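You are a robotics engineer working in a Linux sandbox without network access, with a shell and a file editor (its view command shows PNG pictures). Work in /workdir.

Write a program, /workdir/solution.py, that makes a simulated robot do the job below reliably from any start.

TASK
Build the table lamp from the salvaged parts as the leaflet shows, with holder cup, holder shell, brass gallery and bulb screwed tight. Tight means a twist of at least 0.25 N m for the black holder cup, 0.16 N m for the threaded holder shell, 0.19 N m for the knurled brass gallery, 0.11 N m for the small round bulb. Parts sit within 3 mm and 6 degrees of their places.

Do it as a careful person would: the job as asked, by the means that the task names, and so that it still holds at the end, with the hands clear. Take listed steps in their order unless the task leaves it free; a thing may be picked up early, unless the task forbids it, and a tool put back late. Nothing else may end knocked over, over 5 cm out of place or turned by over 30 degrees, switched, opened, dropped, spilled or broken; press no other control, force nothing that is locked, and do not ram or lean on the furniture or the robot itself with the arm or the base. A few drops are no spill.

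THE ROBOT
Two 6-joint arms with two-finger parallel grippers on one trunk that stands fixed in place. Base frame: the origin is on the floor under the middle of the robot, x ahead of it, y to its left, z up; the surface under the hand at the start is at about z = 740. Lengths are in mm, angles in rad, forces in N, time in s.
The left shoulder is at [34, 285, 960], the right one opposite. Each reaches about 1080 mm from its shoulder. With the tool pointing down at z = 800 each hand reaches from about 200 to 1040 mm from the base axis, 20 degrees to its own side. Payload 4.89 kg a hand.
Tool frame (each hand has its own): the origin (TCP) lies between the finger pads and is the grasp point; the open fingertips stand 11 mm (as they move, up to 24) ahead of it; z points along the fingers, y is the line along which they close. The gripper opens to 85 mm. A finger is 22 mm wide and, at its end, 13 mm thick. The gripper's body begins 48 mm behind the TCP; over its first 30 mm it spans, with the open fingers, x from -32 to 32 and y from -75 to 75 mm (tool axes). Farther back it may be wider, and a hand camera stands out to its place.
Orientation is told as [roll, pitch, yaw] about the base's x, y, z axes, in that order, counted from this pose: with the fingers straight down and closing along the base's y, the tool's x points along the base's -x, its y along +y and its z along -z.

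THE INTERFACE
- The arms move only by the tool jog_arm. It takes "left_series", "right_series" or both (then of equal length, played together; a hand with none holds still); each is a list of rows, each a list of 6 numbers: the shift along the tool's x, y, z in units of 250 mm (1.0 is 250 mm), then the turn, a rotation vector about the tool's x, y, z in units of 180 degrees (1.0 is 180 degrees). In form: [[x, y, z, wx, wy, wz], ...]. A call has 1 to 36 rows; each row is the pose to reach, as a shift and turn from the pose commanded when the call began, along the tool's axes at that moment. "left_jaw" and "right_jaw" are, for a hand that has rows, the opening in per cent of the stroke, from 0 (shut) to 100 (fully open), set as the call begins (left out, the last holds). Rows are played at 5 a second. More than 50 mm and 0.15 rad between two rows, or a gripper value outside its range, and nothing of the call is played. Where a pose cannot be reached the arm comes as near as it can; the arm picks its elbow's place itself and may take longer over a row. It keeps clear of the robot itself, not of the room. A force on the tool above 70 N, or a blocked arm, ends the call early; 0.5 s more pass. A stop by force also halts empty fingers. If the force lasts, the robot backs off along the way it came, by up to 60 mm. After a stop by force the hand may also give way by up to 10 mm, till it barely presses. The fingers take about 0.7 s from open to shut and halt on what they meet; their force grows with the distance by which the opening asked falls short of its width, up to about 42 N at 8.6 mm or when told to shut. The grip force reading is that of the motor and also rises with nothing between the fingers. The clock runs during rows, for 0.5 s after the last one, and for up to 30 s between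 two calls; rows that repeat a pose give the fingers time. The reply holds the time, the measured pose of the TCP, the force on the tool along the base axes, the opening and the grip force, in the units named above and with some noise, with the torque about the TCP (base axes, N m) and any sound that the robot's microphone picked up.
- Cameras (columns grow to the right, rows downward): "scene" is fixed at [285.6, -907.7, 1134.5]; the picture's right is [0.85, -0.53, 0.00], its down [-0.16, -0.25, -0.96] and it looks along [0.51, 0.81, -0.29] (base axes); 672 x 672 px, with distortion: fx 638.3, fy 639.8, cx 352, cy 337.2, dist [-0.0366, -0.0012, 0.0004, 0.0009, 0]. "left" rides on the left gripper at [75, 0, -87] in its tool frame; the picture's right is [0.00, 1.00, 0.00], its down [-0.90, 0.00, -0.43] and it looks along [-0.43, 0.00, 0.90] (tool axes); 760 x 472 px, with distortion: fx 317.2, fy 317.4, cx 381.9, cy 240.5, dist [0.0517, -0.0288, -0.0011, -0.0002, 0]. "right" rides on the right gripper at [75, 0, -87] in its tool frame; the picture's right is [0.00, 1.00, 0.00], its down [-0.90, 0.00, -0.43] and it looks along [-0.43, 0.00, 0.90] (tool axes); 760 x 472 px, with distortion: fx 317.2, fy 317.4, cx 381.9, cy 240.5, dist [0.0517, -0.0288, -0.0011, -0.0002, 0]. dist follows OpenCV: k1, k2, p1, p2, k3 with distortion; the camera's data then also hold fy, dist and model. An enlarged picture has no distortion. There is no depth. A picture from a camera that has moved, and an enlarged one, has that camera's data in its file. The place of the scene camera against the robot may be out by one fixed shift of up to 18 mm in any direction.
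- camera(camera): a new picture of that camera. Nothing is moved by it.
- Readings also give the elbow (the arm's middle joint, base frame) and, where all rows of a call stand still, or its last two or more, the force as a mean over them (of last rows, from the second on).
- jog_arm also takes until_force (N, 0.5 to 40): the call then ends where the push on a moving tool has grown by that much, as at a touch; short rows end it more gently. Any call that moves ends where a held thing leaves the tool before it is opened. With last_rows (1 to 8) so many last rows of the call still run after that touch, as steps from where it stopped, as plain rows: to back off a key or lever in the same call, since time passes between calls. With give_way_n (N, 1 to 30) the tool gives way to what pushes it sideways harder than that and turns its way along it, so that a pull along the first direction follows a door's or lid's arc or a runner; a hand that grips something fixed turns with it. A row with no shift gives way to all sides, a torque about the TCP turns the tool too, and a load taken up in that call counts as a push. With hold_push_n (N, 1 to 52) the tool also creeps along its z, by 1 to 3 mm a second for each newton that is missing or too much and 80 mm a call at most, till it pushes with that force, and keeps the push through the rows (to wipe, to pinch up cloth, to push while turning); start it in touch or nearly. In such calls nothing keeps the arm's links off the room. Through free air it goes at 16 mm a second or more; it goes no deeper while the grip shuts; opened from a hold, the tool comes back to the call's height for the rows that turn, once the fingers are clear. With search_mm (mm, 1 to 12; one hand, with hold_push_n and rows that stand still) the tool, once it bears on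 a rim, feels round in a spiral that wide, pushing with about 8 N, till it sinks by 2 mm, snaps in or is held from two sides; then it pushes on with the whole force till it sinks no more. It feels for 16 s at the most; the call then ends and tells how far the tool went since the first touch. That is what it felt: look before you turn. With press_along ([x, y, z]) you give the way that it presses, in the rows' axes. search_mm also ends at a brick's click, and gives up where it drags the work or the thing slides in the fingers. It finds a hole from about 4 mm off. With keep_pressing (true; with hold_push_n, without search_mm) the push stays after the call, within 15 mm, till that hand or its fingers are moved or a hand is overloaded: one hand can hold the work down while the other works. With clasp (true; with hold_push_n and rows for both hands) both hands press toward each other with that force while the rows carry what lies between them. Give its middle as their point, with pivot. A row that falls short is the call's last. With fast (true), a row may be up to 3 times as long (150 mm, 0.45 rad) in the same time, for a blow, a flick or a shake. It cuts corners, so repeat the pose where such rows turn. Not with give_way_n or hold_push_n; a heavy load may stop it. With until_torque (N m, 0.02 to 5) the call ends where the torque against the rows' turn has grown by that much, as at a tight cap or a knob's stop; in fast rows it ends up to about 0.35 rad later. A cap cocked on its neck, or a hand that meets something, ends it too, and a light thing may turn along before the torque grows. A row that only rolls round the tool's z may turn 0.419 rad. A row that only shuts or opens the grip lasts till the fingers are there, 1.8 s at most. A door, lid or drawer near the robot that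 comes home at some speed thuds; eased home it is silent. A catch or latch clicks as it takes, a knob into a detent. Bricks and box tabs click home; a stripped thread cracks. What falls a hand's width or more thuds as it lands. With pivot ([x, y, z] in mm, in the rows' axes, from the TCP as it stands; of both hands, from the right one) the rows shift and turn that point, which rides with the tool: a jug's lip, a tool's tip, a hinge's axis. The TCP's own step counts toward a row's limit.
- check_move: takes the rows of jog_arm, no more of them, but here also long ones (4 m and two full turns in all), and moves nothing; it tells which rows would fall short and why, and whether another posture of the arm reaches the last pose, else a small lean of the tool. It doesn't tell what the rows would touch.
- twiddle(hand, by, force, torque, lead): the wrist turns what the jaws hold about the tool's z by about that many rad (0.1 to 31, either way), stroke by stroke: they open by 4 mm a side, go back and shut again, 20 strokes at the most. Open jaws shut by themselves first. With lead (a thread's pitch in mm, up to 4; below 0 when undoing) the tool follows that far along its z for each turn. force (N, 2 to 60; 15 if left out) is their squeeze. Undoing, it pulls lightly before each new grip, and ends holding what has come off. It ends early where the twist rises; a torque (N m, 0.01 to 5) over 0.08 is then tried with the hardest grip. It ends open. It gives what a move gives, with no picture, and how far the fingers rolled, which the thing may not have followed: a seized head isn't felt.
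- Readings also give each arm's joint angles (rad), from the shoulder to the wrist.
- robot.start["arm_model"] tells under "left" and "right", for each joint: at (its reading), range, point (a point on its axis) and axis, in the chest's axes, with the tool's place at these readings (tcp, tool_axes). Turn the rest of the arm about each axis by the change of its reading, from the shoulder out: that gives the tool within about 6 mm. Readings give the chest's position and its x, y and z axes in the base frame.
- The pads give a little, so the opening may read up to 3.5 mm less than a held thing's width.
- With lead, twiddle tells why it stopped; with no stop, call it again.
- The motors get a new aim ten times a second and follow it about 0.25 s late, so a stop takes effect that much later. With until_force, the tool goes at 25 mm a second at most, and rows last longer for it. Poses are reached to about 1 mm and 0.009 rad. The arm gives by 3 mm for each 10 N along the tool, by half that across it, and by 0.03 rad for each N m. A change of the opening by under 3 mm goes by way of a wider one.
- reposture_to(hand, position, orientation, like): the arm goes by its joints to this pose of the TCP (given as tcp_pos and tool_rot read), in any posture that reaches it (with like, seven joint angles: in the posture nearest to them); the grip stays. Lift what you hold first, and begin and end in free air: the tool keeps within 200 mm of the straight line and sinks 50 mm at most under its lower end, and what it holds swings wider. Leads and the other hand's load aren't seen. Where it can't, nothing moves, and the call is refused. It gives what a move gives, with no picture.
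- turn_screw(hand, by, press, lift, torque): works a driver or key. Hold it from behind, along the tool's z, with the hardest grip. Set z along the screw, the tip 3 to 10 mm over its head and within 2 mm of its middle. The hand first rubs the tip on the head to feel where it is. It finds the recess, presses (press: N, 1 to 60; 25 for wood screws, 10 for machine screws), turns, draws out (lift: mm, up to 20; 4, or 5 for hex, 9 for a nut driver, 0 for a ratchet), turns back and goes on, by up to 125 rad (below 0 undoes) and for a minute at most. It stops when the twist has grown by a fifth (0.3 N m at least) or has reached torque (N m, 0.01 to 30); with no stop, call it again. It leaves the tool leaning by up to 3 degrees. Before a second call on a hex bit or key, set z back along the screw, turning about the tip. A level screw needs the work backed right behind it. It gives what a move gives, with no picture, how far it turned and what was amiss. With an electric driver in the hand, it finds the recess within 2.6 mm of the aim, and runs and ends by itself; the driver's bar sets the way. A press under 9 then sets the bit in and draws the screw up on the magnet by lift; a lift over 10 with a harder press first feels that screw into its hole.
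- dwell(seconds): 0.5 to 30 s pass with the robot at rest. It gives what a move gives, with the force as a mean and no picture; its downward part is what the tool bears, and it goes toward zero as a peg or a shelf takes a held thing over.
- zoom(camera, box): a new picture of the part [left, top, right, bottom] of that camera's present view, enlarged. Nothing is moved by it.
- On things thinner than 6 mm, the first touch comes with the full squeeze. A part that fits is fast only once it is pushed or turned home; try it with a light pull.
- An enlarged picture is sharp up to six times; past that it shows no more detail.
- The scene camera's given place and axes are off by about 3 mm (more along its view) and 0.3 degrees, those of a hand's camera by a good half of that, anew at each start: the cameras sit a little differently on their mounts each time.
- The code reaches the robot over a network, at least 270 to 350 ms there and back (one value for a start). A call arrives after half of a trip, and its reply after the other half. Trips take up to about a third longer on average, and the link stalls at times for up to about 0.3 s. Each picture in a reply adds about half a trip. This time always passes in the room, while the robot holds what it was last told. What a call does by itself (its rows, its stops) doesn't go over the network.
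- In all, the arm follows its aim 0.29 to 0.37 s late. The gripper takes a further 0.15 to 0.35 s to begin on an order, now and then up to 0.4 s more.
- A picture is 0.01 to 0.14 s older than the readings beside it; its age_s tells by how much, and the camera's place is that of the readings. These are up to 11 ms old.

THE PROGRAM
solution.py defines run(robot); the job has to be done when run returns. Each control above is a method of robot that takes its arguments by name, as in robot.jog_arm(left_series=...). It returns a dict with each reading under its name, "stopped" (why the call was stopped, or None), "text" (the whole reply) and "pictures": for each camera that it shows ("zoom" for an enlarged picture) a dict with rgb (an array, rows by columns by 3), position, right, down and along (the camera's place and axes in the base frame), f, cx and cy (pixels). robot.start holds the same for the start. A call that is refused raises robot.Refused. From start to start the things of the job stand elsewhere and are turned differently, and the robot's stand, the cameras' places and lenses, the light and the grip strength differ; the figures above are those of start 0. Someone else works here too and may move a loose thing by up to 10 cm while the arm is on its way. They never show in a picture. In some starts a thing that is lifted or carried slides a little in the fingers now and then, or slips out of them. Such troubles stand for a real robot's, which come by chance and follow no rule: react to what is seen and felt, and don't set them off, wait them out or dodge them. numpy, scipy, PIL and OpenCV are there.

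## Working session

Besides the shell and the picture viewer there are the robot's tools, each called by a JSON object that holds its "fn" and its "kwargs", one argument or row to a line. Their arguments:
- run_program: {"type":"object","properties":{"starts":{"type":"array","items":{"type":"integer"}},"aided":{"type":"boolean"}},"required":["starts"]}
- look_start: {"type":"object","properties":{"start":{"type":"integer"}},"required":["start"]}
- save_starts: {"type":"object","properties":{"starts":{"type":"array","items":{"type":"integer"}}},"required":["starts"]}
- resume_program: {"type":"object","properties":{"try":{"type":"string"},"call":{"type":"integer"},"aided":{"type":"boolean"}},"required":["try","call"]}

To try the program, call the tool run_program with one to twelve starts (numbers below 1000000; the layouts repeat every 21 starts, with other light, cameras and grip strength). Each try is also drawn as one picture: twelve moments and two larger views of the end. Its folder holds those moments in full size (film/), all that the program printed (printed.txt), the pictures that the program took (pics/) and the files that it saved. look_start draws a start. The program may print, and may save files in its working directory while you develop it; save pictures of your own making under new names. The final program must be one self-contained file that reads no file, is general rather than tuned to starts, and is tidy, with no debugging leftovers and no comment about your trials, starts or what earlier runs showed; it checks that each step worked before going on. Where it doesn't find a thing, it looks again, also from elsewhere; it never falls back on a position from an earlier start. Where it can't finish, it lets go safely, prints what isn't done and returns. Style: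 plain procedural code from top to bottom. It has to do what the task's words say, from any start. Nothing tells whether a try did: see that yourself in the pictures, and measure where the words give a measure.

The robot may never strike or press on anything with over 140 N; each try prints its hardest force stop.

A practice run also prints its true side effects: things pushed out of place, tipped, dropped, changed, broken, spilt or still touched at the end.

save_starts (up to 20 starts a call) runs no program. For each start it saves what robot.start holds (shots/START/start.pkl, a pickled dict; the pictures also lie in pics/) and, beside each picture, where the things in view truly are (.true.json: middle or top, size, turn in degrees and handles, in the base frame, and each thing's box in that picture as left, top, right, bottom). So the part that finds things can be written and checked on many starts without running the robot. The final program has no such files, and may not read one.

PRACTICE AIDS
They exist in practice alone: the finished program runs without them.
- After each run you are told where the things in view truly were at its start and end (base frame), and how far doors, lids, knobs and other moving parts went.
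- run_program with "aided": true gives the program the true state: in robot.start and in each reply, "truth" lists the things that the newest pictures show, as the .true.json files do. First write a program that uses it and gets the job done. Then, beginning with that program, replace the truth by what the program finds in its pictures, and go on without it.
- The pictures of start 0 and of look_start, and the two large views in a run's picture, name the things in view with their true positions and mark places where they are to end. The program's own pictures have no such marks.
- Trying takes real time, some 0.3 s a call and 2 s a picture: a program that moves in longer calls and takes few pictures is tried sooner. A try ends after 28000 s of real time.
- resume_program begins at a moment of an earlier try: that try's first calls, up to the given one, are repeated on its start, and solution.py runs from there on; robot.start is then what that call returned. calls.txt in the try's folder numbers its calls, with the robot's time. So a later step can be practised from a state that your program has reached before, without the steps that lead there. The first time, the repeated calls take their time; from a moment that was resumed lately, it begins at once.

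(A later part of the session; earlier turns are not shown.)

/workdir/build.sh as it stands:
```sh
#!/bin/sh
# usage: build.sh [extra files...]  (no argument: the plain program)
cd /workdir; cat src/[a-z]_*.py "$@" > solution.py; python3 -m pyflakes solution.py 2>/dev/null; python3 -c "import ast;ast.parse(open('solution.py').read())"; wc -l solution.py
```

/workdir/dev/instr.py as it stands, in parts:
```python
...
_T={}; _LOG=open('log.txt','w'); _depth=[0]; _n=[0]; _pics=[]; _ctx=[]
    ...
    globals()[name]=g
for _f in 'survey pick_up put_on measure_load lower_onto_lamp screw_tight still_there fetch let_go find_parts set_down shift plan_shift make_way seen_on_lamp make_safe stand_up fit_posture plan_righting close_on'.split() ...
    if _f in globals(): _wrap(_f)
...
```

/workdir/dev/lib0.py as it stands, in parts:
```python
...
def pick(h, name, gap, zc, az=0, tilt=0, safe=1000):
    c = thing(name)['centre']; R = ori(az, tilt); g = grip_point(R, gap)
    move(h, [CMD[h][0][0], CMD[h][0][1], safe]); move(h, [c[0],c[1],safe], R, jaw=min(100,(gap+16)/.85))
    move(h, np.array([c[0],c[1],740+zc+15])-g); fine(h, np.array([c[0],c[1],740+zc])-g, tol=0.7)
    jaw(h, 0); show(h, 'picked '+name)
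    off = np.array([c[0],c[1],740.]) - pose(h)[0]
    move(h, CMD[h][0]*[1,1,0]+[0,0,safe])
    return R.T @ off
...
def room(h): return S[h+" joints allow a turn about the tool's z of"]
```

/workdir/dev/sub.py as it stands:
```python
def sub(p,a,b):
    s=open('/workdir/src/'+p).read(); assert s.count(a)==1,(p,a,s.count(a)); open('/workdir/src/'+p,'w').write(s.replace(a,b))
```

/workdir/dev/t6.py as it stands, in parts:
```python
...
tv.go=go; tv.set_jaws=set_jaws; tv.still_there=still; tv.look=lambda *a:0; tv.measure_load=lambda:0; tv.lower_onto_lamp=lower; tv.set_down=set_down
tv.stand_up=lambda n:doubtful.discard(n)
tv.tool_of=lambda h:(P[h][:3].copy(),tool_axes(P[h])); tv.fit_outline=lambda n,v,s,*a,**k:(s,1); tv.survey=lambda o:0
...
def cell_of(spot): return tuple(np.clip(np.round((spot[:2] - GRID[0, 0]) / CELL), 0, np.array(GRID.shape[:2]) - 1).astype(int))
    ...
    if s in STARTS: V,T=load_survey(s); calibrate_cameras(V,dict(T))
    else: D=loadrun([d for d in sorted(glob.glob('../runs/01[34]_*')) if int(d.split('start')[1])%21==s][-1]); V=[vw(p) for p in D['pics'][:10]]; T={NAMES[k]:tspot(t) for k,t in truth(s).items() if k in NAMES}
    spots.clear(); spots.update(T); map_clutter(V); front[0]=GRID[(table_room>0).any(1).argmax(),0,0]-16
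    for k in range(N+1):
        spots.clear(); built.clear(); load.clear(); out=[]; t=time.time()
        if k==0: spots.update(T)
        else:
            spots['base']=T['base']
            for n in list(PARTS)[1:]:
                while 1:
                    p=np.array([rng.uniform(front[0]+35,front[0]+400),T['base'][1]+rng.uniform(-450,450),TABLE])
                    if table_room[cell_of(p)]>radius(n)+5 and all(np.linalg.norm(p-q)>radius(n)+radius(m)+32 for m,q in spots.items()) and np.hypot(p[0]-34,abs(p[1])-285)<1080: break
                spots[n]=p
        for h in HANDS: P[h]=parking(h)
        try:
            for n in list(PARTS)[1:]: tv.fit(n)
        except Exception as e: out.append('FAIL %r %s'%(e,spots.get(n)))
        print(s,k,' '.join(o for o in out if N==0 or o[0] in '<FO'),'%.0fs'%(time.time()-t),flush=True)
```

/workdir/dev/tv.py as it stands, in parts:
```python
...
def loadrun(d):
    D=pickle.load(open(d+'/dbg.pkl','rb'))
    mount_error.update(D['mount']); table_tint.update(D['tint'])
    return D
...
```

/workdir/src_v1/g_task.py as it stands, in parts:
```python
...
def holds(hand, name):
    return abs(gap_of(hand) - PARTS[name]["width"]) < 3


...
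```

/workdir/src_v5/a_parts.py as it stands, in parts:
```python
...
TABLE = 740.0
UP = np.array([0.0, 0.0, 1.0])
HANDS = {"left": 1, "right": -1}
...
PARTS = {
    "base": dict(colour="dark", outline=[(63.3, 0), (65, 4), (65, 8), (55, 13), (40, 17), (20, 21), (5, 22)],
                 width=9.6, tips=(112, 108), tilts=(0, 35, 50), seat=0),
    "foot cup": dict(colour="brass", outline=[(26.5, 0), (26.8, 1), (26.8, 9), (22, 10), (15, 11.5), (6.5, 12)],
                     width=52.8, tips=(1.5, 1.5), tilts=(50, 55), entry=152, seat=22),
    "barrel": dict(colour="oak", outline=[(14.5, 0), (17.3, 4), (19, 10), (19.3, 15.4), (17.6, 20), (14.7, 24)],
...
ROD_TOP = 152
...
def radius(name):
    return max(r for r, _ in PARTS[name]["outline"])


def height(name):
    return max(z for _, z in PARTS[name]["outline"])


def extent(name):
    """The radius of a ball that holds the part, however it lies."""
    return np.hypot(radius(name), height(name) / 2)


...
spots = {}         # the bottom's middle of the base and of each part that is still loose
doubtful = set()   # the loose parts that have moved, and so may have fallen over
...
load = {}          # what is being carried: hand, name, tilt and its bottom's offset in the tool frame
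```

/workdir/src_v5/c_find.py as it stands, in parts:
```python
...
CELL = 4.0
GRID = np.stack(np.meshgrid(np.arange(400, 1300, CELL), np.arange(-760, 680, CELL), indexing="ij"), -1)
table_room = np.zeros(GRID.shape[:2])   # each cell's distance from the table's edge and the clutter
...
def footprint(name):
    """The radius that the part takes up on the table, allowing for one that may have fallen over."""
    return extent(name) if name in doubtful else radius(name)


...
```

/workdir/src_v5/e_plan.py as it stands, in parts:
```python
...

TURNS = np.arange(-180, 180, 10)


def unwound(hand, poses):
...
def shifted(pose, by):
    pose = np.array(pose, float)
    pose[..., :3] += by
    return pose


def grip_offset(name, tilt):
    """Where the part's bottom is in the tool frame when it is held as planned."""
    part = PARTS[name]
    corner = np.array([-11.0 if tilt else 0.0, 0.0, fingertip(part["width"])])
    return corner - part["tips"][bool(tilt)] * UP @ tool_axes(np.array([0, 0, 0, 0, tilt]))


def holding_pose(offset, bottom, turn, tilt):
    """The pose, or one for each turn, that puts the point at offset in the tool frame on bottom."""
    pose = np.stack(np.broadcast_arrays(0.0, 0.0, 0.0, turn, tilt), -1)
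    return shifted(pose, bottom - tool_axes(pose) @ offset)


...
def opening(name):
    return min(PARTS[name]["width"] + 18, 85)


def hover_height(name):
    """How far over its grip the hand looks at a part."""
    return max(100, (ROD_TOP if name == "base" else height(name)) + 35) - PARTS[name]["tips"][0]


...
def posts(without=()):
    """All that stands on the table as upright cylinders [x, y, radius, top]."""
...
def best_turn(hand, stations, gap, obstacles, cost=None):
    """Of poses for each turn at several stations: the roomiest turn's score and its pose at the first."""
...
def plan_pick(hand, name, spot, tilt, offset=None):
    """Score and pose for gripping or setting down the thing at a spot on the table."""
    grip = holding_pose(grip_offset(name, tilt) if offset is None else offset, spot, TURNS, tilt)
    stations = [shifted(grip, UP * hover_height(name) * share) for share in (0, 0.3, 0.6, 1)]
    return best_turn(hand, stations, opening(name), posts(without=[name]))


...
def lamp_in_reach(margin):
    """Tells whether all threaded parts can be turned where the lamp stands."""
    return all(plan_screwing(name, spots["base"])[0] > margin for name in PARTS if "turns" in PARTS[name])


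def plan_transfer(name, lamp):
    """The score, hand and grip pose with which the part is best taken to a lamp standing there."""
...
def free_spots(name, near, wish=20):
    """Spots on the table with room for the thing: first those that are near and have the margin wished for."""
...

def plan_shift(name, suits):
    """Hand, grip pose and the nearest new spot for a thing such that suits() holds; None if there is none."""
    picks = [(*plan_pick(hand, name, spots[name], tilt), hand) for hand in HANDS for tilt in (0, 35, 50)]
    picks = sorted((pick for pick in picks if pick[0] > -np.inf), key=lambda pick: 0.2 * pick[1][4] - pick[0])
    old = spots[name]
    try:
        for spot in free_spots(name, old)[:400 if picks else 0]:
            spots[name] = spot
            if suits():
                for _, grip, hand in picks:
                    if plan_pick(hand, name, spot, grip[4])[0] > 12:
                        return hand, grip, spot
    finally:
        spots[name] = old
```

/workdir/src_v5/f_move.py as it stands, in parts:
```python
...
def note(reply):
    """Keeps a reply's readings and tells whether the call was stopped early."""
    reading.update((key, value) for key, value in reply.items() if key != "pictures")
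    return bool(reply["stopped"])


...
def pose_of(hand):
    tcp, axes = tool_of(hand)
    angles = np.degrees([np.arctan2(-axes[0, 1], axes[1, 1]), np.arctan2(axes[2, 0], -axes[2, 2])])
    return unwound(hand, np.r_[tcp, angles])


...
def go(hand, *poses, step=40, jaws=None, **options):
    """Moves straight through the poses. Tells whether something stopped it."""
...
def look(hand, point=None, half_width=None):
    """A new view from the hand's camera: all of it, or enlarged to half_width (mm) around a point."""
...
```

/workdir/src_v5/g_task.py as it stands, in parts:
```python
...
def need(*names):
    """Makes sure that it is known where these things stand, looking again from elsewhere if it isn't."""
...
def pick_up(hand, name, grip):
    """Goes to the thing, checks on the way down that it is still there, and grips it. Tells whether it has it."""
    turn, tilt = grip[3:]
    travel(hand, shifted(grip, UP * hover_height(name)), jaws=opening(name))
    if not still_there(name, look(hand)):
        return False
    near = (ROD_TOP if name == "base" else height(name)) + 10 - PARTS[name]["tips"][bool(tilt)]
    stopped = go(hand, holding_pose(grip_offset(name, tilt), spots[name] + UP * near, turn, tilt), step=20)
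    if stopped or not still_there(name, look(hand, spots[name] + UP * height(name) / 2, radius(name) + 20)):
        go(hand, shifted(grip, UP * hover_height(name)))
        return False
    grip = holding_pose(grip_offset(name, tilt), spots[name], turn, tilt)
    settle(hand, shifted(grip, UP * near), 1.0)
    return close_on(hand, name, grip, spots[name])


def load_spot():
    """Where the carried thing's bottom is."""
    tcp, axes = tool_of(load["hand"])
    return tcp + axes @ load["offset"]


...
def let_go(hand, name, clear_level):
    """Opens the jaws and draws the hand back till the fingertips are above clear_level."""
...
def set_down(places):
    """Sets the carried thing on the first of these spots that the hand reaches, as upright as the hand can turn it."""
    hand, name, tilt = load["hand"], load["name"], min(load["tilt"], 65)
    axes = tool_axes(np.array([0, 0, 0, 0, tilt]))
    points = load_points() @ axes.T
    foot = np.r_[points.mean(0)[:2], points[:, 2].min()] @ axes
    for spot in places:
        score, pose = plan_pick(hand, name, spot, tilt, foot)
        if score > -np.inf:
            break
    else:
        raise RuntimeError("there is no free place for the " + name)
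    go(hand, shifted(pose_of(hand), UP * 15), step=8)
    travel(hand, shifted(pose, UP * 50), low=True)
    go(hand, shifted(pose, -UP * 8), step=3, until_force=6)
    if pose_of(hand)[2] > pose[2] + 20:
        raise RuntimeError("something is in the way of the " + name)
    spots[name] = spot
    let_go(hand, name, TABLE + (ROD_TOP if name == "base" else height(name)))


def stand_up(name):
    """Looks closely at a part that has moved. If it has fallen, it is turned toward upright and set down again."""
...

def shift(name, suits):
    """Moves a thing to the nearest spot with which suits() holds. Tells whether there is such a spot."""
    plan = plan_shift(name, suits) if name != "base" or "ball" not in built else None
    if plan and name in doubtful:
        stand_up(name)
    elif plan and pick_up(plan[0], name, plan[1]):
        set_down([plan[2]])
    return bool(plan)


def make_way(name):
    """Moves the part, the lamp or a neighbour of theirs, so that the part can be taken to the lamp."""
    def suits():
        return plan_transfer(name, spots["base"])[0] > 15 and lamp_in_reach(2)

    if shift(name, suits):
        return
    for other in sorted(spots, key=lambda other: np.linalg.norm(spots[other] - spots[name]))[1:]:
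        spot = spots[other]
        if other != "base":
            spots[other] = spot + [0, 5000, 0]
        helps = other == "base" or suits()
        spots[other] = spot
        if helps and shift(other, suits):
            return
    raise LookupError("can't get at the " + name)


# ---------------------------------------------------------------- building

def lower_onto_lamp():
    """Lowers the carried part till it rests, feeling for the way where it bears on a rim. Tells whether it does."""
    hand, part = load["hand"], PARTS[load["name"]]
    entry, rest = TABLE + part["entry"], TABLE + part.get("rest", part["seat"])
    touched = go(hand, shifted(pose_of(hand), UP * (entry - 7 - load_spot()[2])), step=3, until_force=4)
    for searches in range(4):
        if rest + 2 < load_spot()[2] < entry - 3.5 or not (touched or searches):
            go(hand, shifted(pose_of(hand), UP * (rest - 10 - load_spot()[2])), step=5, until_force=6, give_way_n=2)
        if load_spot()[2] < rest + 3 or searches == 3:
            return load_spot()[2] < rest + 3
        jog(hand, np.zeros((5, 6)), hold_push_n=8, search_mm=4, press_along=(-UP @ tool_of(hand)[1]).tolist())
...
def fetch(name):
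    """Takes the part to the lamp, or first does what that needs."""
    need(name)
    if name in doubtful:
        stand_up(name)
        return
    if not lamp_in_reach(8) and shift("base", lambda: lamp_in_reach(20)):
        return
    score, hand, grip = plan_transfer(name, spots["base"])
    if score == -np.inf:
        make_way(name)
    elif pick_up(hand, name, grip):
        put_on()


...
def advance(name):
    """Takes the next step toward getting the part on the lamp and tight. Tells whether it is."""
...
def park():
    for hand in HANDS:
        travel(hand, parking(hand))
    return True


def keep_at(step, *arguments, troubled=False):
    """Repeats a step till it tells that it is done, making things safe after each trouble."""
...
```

```bash
cd /workdir && python3 - <<'E'
exec(open('dev/sub.py').read())
sub('a_parts.py','''def extent(name):
''','''def full_height(name):
    """The height with the base's rod counted in."""
    return ROD_TOP if name == "base" else height(name)


def extent(name):
''')
sub('e_plan.py','''max(100, (ROD_TOP if name == "base" else height(name)) + 35)''','''max(100, full_height(name) + 35)''')
sub('g_task.py','''near = (ROD_TOP if name == "base" else height(name)) + 10''','''near = full_height(name) + 10''')
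sub('g_task.py','''TABLE + (ROD_TOP if name == "base" else height(name)))''','''TABLE + full_height(name))''')
s=open('src/e_plan.py').read()
i=s.index('def plan_shift')
s=s[:i]+'''def supposing(changes, test):
    """What test() gives if things stood at other spots."""
    known = dict(spots)
    spots.update(changes)
    answer = test()
    spots.update(known)
    return answer


def plan_shift(name, suits):
    """Hand, grip pose and the nearest new spot for a part such that suits() holds; None if there is none."""
    picks = [(*plan_pick(hand, name, spots[name], tilt), hand) for hand in HANDS for tilt in (0, 35, 50)]
    picks = sorted((pick for pick in picks if pick[0] > -np.inf), key=lambda pick: 0.2 * pick[1][4] - pick[0])
    for spot in free_spots(name, spots[name])[:400 if picks else 0]:
        if supposing({name: spot}, suits):
            for _, grip, hand in picks:
                if plan_pick(hand, name, spot, grip[4])[0] > 12:
                    return hand, grip, spot
    return None


def in_the_way(goal):
    """What the base comes too near when it slides straight to goal: loose parts by name, all else as "other"."""
    line = np.linspace(spots["base"], goal, 12)
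    rooms = {name: np.linalg.norm(line - spots[name], axis=1) - footprint(name) for name in spots if name != "base"}
    rooms["other"] = ndimage.map_coordinates(table_room, ((line[:, :2] - GRID[0, 0]) / CELL).T, order=1) + 10
    return [name for name, room in rooms.items() if room.min() < min(room[0] - 1, radius("base") + 15)]


def plan_slide(suits):
    """Hand, grip pose and goal for sliding the lamp so that suits() holds; None if there is none.

    The goal is near and has few loose parts in the way.
    """
    start = spots["base"]
    goals = [np.r_[place, TABLE] for place in GRID[::4, ::4].reshape(-1, 2)]
    ways = [(goal, in_the_way(goal)) for goal in goals if 10 < np.linalg.norm(goal - start) < 220]
    for goal, things in sorted(ways, key=lambda way: np.linalg.norm(way[0] - start) + 120 * len(way[1])):
        if "other" in things or not supposing({**dict.fromkeys(things, NOWHERE), "base": goal}, suits):
            continue
        for tilt in PARTS["base"]["tilts"]:
            grip = holding_pose(grip_offset("base", tilt), start, TURNS, tilt)
            stations = [shifted(grip, (goal - start) * share + UP * rise)
                        for share in (0, 0.5, 1) for rise in (0, hover_height("base"))]
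            plans = [(*best_turn(hand, stations, opening("base"), posts(without=["base", *things])), hand)
                     for hand in HANDS]
            score, pose, hand = max(plans, key=lambda plan: plan[0])
            if score > 12:
                return hand, pose, goal
    return None
'''
s=s.replace('''TURNS = np.arange(-180, 180, 10)
''','''TURNS = np.arange(-180, 180, 10)
NOWHERE = np.array([0, 5000, TABLE])
''')
open('src/e_plan.py','w').write(s)
s=open('src/g_task.py').read()
i=s.index('def shift(name'); j=s.index('# ---------------------------------------------------------------- building')
s=s[:i]+'''def shift(name, suits):
    """Moves a part to the nearest spot with which suits() holds. Tells whether there is such a spot."""
    plan = plan_shift(name, suits)
    if plan and name in doubtful:
        stand_up(name)
    elif plan and pick_up(plan[0], name, plan[1]):
        set_down([plan[2]])
    return bool(plan)


def slide_lamp(suits):
    """Slides the lamp to a spot with which suits() holds, or first clears the way. Tells whether there is a way.

    The base is too heavy to carry by its thin rod, so the hand only takes most of its weight off the table.
    """
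    plan = plan_slide(suits) if "ball" not in built else None
    if not plan:
        return False
    hand, grip, goal = plan
    if in_the_way(goal):
        name = in_the_way(goal)[0]
        return shift(name, lambda: name not in in_the_way(goal) and np.linalg.norm(spots[name] - goal) > 130)
    if pick_up(hand, "base", grip):
        eased, way = shifted(pose_of(hand), UP * 4), (goal - load_spot()) * [1, 1, 0]
        go(hand, eased)
        go(hand, shifted(eased, way), step=5, until_force=12)
        go(hand, shifted(pose_of(hand), -UP * 12), step=3, until_force=6)
        spots["base"] = np.r_[load_spot()[:2], TABLE]
        let_go(hand, "base", TABLE + ROD_TOP)
    return True


def make_way(name):
    """Moves the part, the lamp or a neighbour of theirs, so that the part can be taken to the lamp."""
    def suits():
        return plan_transfer(name, spots["base"])[0] > 15 and lamp_in_reach(2)

    for other in sorted(spots, key=lambda other: np.linalg.norm(spots[other] - spots[name])):
        if other == "base":
            moved = slide_lamp(suits)
        else:
            moved = (other == name or supposing({other: NOWHERE}, suits)) and shift(other, suits)
        if moved:
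            return
    raise LookupError("can't get at the " + name)


'''+s[j:]
s=s.replace('''shift("base", lambda: lamp_in_reach(20))''','''slide_lamp(lambda: lamp_in_reach(20))''')
open('src/g_task.py','w').write(s)
E
./build.sh; cat dev/tv.py | head -40; ls data | head
```

```text
1282 solution.py
import sys, pickle, glob, time, numpy as np
sys.path.insert(0,'/workdir')
from mont import mont
from truth import truth
np.set_printoptions(precision=2, suppress=True, linewidth=200)
for f in sorted(glob.glob('/workdir/src/[a-z]_*.py')): exec(compile(open(f).read(),f,'exec'))
if 'mount_error' not in globals():
    mount_error={h:np.zeros(6) for h in HANDS}; table_tint={}
NAMES={'cast iron lamp base':'base','brass foot cup':'foot cup','turned oak barrel':'barrel','brown reel insulator':'reel','white porcelain disc':'disc','green glazed ball':'ball','brass neck sleeve':'sleeve','black holder cup':'holder cup','porcelain holder insert':'insert','threaded holder shell':'shell','knurled brass gallery':'gallery','small round bulb':'bulb','cream glass shade':'shade'}
def tspot(t):
    c=np.array(t['centre'][:2]+[t['foot_top_z'][0]],float)
    if 'base' in t['name']: a=np.radians(t['yaw']+90); c[:2]-=2*np.array([np.cos(a),np.sin(a)])
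    return c
def load_survey(s,keep=(0,1,2,3)):
    P=[p for k,p in enumerate(pickle.load(open(f'/workdir/data/survey_{s}.pkl','rb'))) if k%5 in keep]
    for h in HANDS: mount_error[h]=np.zeros(6)
    V=[make_view(p['hand'],p,*p['pose'],85) for p in P]
    T={NAMES[t['name']]:tspot(t) for p in P for t in p['truth'] if t['name'] in NAMES}
    learn_table_tint(V)
    return V,T
STARTS=(0,2,3,4,5,7,9,12,14,16,17,18)
def overlay(name,v,spot,reach=3,size=230,half=None):
    e=edges(name,v,spot,reach); m=project(v,spot+e['points']); c=(m.max(0)+m.min(0))/2; h=half or (m.max(0)-m.min(0)).max()*.68; k=size/2/h
    im=cv2.warpAffine(v['rgb'].astype(np.float32)/64,np.array([[k,0,size/2-k*c[0]],[0,k,size/2-k*c[1]]]),(size,size),flags=cv2.INTER_CUBIC).clip(0,255).astype(np.uint8)
    for p,q,t in zip(m,e['pixels'],e['trust']):
        cv2.circle(im,tuple(((p-c)*k+size/2).round().astype(int).tolist()),0,(255,0,0),-1)
        if t>.3: cv2.circle(im,tuple(((q-c)*k+size/2).round().astype(int).tolist()),1,(0,255,255),-1)
    return im
def loadrun(d):
    D=pickle.load(open(d+'/dbg.pkl','rb'))
    mount_error.update(D['mount']); table_tint.update(D['tint'])
    return D
def vw(p):
    rgb=cv2.imdecode(np.frombuffer(p['png'],np.uint8),1)
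    return make_view(p['hand'],dict(p,rgb=rgb),*p['pose'],p['gap'])
def draw(name,v,spot,reach=3,scale=.55):
    e=edges(name,v,spot,reach); m=project(v,spot+e['points']); im=cv2.resize((v['rgb']//64).astype(np.uint8),None,fx=scale,fy=scale,interpolation=cv2.INTER_AREA)
    for p,q,t in zip(m,e['pixels'],e['trust']):
        cv2.circle(im,tuple((p*scale).round().astype(int).tolist()),1,(255,0,0),-1)
        if t>.3: cv2.circle(im,tuple((q*scale).round().astype(int).tolist()),1,(0,255,255),-1)
cal.pkl
close_1.pkl
survey_0.pkl
survey_12.pkl
survey_14.pkl
survey_16.pkl
survey_17.pkl
survey_18.pkl
survey_2.pkl
survey_3.pkl
```

```bash
cd /workdir/dev && python3 - <<'E'
s=open('t6.py').read()
s=s.replace("for n in list(PARTS)[1:]: tv.fit(n)","""for n in list(PARTS)[1:]:
                for _ in range(12):
                    t1=time.time(); done=advance(n); slow=max(slow,time.time()-t1)
                    if done: break
                else: raise LookupError('loop')""")
s=s.replace("out=[]; t=time.time()","out=[]; t=time.time(); slow=0; doubtful.clear()")
s=s.replace("'%.0fs'%(time.time()-t)","'%.0fs (step %.0f)'%(time.time()-t,slow)")
s=s.replace("tv.stand_up=","""_lg=tv.let_go
def let_go(hand,name,level):
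    if name=='base': out.append('<slide %s%d %s>'%(hand[0],load['tilt'],spots['base'][:2].round()))
    _lg(hand,name,level)
tv.let_go=let_go
tv.stand_up=""")
s=s.replace("""            spots['base']=T['base']
""","""            while 1:
                spots['base']=T['base']+[rng.uniform(-30,70),rng.uniform(-60,60),0]
                if table_room[cell_of(spots['base'])]>70: break
""")
s=s.replace("else: D=loadrun([d for d in sorted(glob.glob('../runs/01[34]_*'))","else: D=loadrun([d for d in sorted(glob.glob('../runs/01[348]_*')+glob.glob('../runs/020_*'))")
s=s.replace("o[0] in '<FO'","o[0] in '<F'").replace("if N==0 or o[0]","if o[0]")
open('t6.py','w').write(s)
E
(timeout 560 python3 t6.py 3 1 5 7 10 16 0 1 2 3 > /tmp/a.txt 2>&1 &) ; timeout 560 python3 t6.py 3 2 4 6 8 9 11 12 13 14 > /tmp/b.txt 2>&1; sleep 5; cat /tmp/a.txt /tmp/b.txt | cut -c1-200
```

```text
5 0 <ball l0 [-58.   9.]> <slide l0 [816.  72.]> 17s (step 4)
5 1 <slide l0 [816.  72.]> 12s (step 2)
5 2 <slide l35 [800.  40.]> 17s (step 5)
5 3 <slide l35 [816.  72.]> 17s (step 5)
7 0 <slide l0 [832. 104.]> <shade l35 [-28.   5.]> 18s (step 5)
7 1 <slide l0 [848. 152.]> FAIL LookupError("can't get at the sleeve") [1059.21    7.02  740.  ] 10s (step 2)
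7 2 <slide l35 [800. -40.]> 13s (step 4)
7 3 <slide l35 [816.  72.]> 16s (step 5)
10 0 <slide l0 [800.  40.]> 12s (step 1)
10 1 <slide l0 [816.  72.]> 13s (step 2)
10 2 <ball l0 [-12.  44.]> <slide l0 [816.  72.]> 17s (step 5)
10 3 <slide l0 [816.  72.]> 12s (step 1)
16 0 <slide r0 [ 832. -104.]> 11s (step 2)
16 1 <reel r0 [-81. -16.]> <slide r35 [ 864. -200.]> 15s (step 5)
16 2 <slide r35 [816. -72.]> 11s (step 2)
16 3 <slide r0 [816. -72.]> 11s (step 2)
0 0  15s (step 2)
0 1 <slide r0 [ 832. -104.]> 17s (step 2)
0 2  15s (step 2)
0 3  17s (step 2)
1 0  15s (step 2)
1 1  13s (step 1)
1 2 <slide r0 [ 848. -152.]> 16s (step 3)
1 3  15s (step 2)
2 0  17s (step 2)
2 1 <slide r0 [ 864. -200.]> 20s (step 2)
2 2 <slide r0 [ 864. -200.]> 19s (step 3)
2 3 <slide r0 [ 864. -200.]> 21s (step 2)
4 0  12s (step 1)
4 1  11s (step 1)
4 2  12s (step 2)
4 3  14s (step 2)
6 0  10s (step 1)
6 1  13s (step 1)
6 2  14s (step 1)
6 3  13s (step 1)
8 0  14s (step 2)
8 1  14s (step 1)
8 2  13s (step 1)
8 3  13s (step 1)
9 0  11s (step 1)
9 1  11s (step 1)
9 2  13s (step 1)
9 3  11s (step 1)
11 0  15s (step 2)
11 1 <slide r0 [800. -40.]> 16s (step 3)
11 2  14s (step 2)
11 3  17s (step 2)
12 0  12s (step 1)
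12 1  11s (step 1)
12 2  12s (step 1)
12 3  9s (step 1)
13 0  13s (step 1)
13 1  12s (step 1)
13 2  11s (step 1)
13 3  16s (step 2)
14 0  18s (step 2)
14 1 <slide l0 [784.  -8.]> 18s (step 2)
14 2  18s (step 2)
14 3  18s (step 2)
```

```bash
cd /workdir && sed -i 's/ shift plan_shift make_way/ shift slide_lamp plan_slide plan_shift make_way/' dev/instr.py && cat > dev/e14.py <<'E'


# ======== experiment: slide the lamp, bare and with parts on it, at each tilt ========
def _exp(r):
    global robot
    robot=r; note(r.start); keep_at(need,*PARTS)
    keep_at(advance,'foot cup'); keep_at(advance,'barrel')
    for tilt in (35,0,50):
        here=spots['base'].copy(); PARTS['base']['tilts']=(tilt,)
        def far(): return np.linalg.norm(spots['base']-here)>55 and spots['base'][0]<850
        def step():
            need('base'); return far() or not slide_lamp(far)
        keep_at(step); look('left'); print(tilt,spots['base']-here,'err',spots['base']-_T['base']['spot'])
    park()
_run=_exp
E
./build.sh dev/instr.py dev/e14.py
```

```text
1368 solution.py
```

{"fn": "run_program", "kwargs": {
  "starts": [4205,220,226,217],
  "aided": true
}}

```text
start 4205: the program ran to its end; ended at 441 s after 229 calls; force stops 0; side effects: none; picture: runs/023_start4205/film.png
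truly, at the start (base frame, mm): cast iron lamp base middle [854.0, 57.0, 816.0], turned -10.0 degrees; brass foot cup middle [851.0, 322.0, 746.0], turned 125.0 degrees; turned oak barrel middle [841.0, -173.0, 752.0], turned -110.0 degrees; brown reel insulator middle [634.0, 414.0, 754.0], turned -46.0 degrees; white porcelain disc middle [667.0, -149.0, 747.0], turned 23.0 degrees; green glazed ball middle [738.0, 71.0, 754.0], turned 90.0 degrees; brass neck sleeve middle [692.0, 324.0, 747.0], turned 124.0 degrees; porcelain holder insert middle [597.0, -18.0, 753.0], turned 64.0 degrees; cream glass shade middle [709.0, -308.0, 780.0], turned -50.0 degrees; black holder cup middle [916.0, -78.0, 754.0], turned -162.0 degrees; threaded holder shell middle [675.0, 146.0, 759.0], turned -170.0 degrees; knurled brass gallery middle [818.0, -93.0, 748.0], turned 13.0 degrees; small round bulb middle [693.0, 253.0, 776.0], turned 27.0 degrees
truly, at the end (base frame, mm): cast iron lamp base middle [785.0, 29.0, 816.0], turned 2.0 degrees; brass foot cup middle [785.0, 26.0, 768.0], turned 131.0 degrees; turned oak barrel middle [784.0, 26.0, 786.0], turned -103.0 degrees; brown reel insulator middle [634.0, 414.0, 754.0], turned -46.0 degrees; white porcelain disc middle [667.0, -149.0, 747.0], turned 23.0 degrees; green glazed ball middle [678.0, 80.0, 754.0], turned 30.0 degrees; brass neck sleeve middle [692.0, 324.0, 747.0], turned 124.0 degrees; porcelain holder insert middle [597.0, -18.0, 753.0], turned 64.0 degrees; cream glass shade middle [709.0, -308.0, 780.0], turned -50.0 degrees; black holder cup middle [916.0, -78.0, 754.0], turned -162.0 degrees; threaded holder shell middle [675.0, 146.0, 759.0], turned -170.0 degrees; knurled brass gallery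 middle [818.0, -93.0, 748.0], turned 13.0 degrees; small round bulb middle [693.0, 253.0, 776.0], turned 27.0 degrees
35 [ 29.2 -50.6  -0. ] err [-0.2 -2.1  0. ]
0 [-28.6  49.1   0. ] err [2.1 1.  0. ]
50 [-36.1 -45.    0. ] err [-0.9 -1.   0. ]
MB 167 built 2 sim 441 real 430

start 220: the program ran to its end; ended at 443 s after 228 calls; force stops 0; side effects: none; picture: runs/023_start220/film.png
truly, at the start (base frame, mm): cast iron lamp base middle [823.0, 47.0, 816.0], turned 11.0 degrees; brass foot cup middle [652.0, 117.0, 746.0], turned -104.0 degrees; turned oak barrel middle [680.0, -168.0, 752.0], turned 87.0 degrees; brown reel insulator middle [835.0, 185.0, 754.0], turned -137.0 degrees; white porcelain disc middle [807.0, -301.0, 747.0], turned -53.0 degrees; green glazed ball middle [739.0, 245.0, 754.0], turned 178.0 degrees; brass neck sleeve middle [888.0, 314.0, 747.0], turned -148.0 degrees; porcelain holder insert middle [718.0, -245.0, 753.0], turned -2.0 degrees; cream glass shade middle [890.0, -278.0, 780.0], turned -65.0 degrees; black holder cup middle [914.0, -86.0, 754.0], turned 29.0 degrees; threaded holder shell middle [680.0, 355.0, 759.0], turned 73.0 degrees; knurled brass gallery middle [695.0, -19.0, 748.0], turned -75.0 degrees; small round bulb middle [966.0, 92.0, 776.0], turned 138.0 degrees
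truly, at the end (base frame, mm): cast iron lamp base middle [768.0, 89.0, 816.0], turned 4.0 degrees; brass foot cup middle [768.0, 87.0, 768.0], turned -131.0 degrees; turned oak barrel middle [768.0, 87.0, 786.0], turned 79.0 degrees; brown reel insulator middle [835.0, 185.0, 754.0], turned -137.0 degrees; white porcelain disc middle [807.0, -301.0, 747.0], turned -53.0 degrees; green glazed ball middle [739.0, 245.0, 754.0], turned 178.0 degrees; brass neck sleeve middle [888.0, 314.0, 747.0], turned -148.0 degrees; porcelain holder insert middle [718.0, -245.0, 753.0], turned -2.0 degrees; cream glass shade middle [890.0, -278.0, 780.0], turned -65.0 degrees; black holder cup middle [914.0, -86.0, 754.0], turned 29.0 degrees; threaded holder shell middle [680.0, 355.0, 759.0], turned 73.0 degrees; knurled brass gallery middle [695.0, -19.0, 748.0], turned -75.0 degrees; small round bulb middle [966.0, 92.0, 776.0], turned 138.0 degrees
35 [-29.9  46.5  -0. ] err [0.6 0.9 0. ]
0 [ 62.9 -28.8   0. ] err [0.5 2.1 0. ]
50 [-62.5  30.4   0. ] err [2.  1.5 0. ]
MB 152 built 2 sim 443 real 426

start 226: the program ran to its end; ended at 460 s after 244 calls; force stops 0; side effects: none; picture: runs/023_start226/film.png
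truly, at the start (base frame, mm): cast iron lamp base middle [881.0, -97.0, 816.0], turned 33.0 degrees; brass foot cup middle [871.0, 288.0, 746.0], turned -91.0 degrees; turned oak barrel middle [795.0, -427.0, 752.0], turned -175.0 degrees; brown reel insulator middle [746.0, 68.0, 754.0], turned -58.0 degrees; white porcelain disc middle [791.0, -310.0, 747.0], turned -8.0 degrees; green glazed ball middle [808.0, 181.0, 754.0], turned 63.0 degrees; brass neck sleeve middle [931.0, 223.0, 747.0], turned 155.0 degrees; porcelain holder insert middle [1091.0, -368.0, 753.0], turned 161.0 degrees; cream glass shade middle [854.0, -537.0, 780.0], turned 43.0 degrees; black holder cup middle [738.0, -65.0, 754.0], turned -86.0 degrees; threaded holder shell middle [733.0, 253.0, 759.0], turned -66.0 degrees; knurled brass gallery middle [970.0, -256.0, 748.0], turned -90.0 degrees; small round bulb middle [982.0, 134.0, 776.0], turned 139.0 degrees
truly, at the end (base frame, mm): cast iron lamp base middle [814.0, -149.0, 816.0], turned 31.0 degrees; brass foot cup middle [815.0, -151.0, 768.0], turned -97.0 degrees; turned oak barrel middle [815.0, -151.0, 786.0], turned -175.0 degrees; brown reel insulator middle [746.0, 68.0, 754.0], turned -58.0 degrees; white porcelain disc middle [791.0, -310.0, 747.0], turned -8.0 degrees; green glazed ball middle [808.0, 181.0, 754.0], turned 63.0 degrees; brass neck sleeve middle [931.0, 223.0, 747.0], turned 155.0 degrees; porcelain holder insert middle [1091.0, -368.0, 753.0], turned 161.0 degrees; cream glass shade middle [854.0, -537.0, 780.0], turned 43.0 degrees; black holder cup middle [738.0, -65.0, 754.0], turned -86.0 degrees; threaded holder shell middle [733.0, 253.0, 759.0], turned -66.0 degrees; knurled brass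 gallery middle [970.0, -256.0, 748.0], turned -90.0 degrees; small round bulb middle [982.0, 134.0, 776.0], turned 139.0 degrees
35 [-35.2 -63.7  -0. ] err [ 1.1 -2.3  0. ]
0 [ 48.5 -36.1   0. ] err [  3.6 -10.4   0. ]
50 [-32.   53.1   0. ] err [ 1.6 -2.3  0. ]
MB 157 built 2 sim 460 real 451

start 217: the program ran to its end; ended at 672 s after 372 calls; force stops 0; side effects: none; picture: runs/023_start217/film.png
truly, at the start (base frame, mm): cast iron lamp base middle [856.0, 96.0, 816.0], turned -77.0 degrees; brass foot cup middle [749.0, 244.0, 746.0], turned -141.0 degrees; turned oak barrel middle [704.0, -227.0, 752.0], turned -141.0 degrees; brown reel insulator middle [892.0, 435.0, 754.0], turned -87.0 degrees; white porcelain disc middle [1024.0, 24.0, 747.0], turned -51.0 degrees; green glazed ball middle [1025.0, -69.0, 754.0], turned -136.0 degrees; brass neck sleeve middle [729.0, -43.0, 747.0], turned 51.0 degrees; porcelain holder insert middle [861.0, -229.0, 753.0], turned 80.0 degrees; cream glass shade middle [928.0, -85.0, 780.0], turned -22.0 degrees; black holder cup middle [793.0, -308.0, 754.0], turned -20.0 degrees; threaded holder shell middle [735.0, 363.0, 759.0], turned 22.0 degrees; knurled brass gallery middle [790.0, -177.0, 748.0], turned -4.0 degrees; small round bulb middle [927.0, 258.0, 776.0], turned -118.0 degrees; wooden bulb stand middle [980.0, 190.0, 751.0], turned -90.0 degrees
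truly, at the end (base frame, mm): cast iron lamp base middle [809.0, 160.0, 816.0], turned -74.0 degrees; brass foot cup middle [806.0, 159.0, 768.0], turned -163.0 degrees; turned oak barrel middle [807.0, 160.0, 786.0], turned -123.0 degrees; brown reel insulator middle [892.0, 435.0, 754.0], turned -87.0 degrees; white porcelain disc middle [1024.0, 24.0, 747.0], turned -51.0 degrees; green glazed ball middle [1025.0, -69.0, 754.0], turned -136.0 degrees; brass neck sleeve middle [729.0, -43.0, 747.0], turned 51.0 degrees; porcelain holder insert middle [861.0, -229.0, 753.0], turned 80.0 degrees; cream glass shade middle [928.0, -85.0, 780.0], turned -22.0 degrees; black holder cup middle [793.0, -308.0, 754.0], turned -20.0 degrees; threaded holder shell middle [735.0, 363.0, 759.0], turned 22.0 degrees; knurled brass gallery middle [790.0, -177.0, 748.0], turned -4.0 degrees; small round bulb middle [927.0, 258.0, 776.0], turned -118.0 degrees
35 [-47.   46.7  -0. ] err [ 0.1 -0.2  0. ]
0 [43.6 47.8  0. ] err [-0.3 -0.4  0. ]
Trying again: the base slipped out of the fingers
50 [-27.7 -49.5   0. ] err [-6.9 -7.8  0. ]
MB 146 built 2 sim 672 real 609
```

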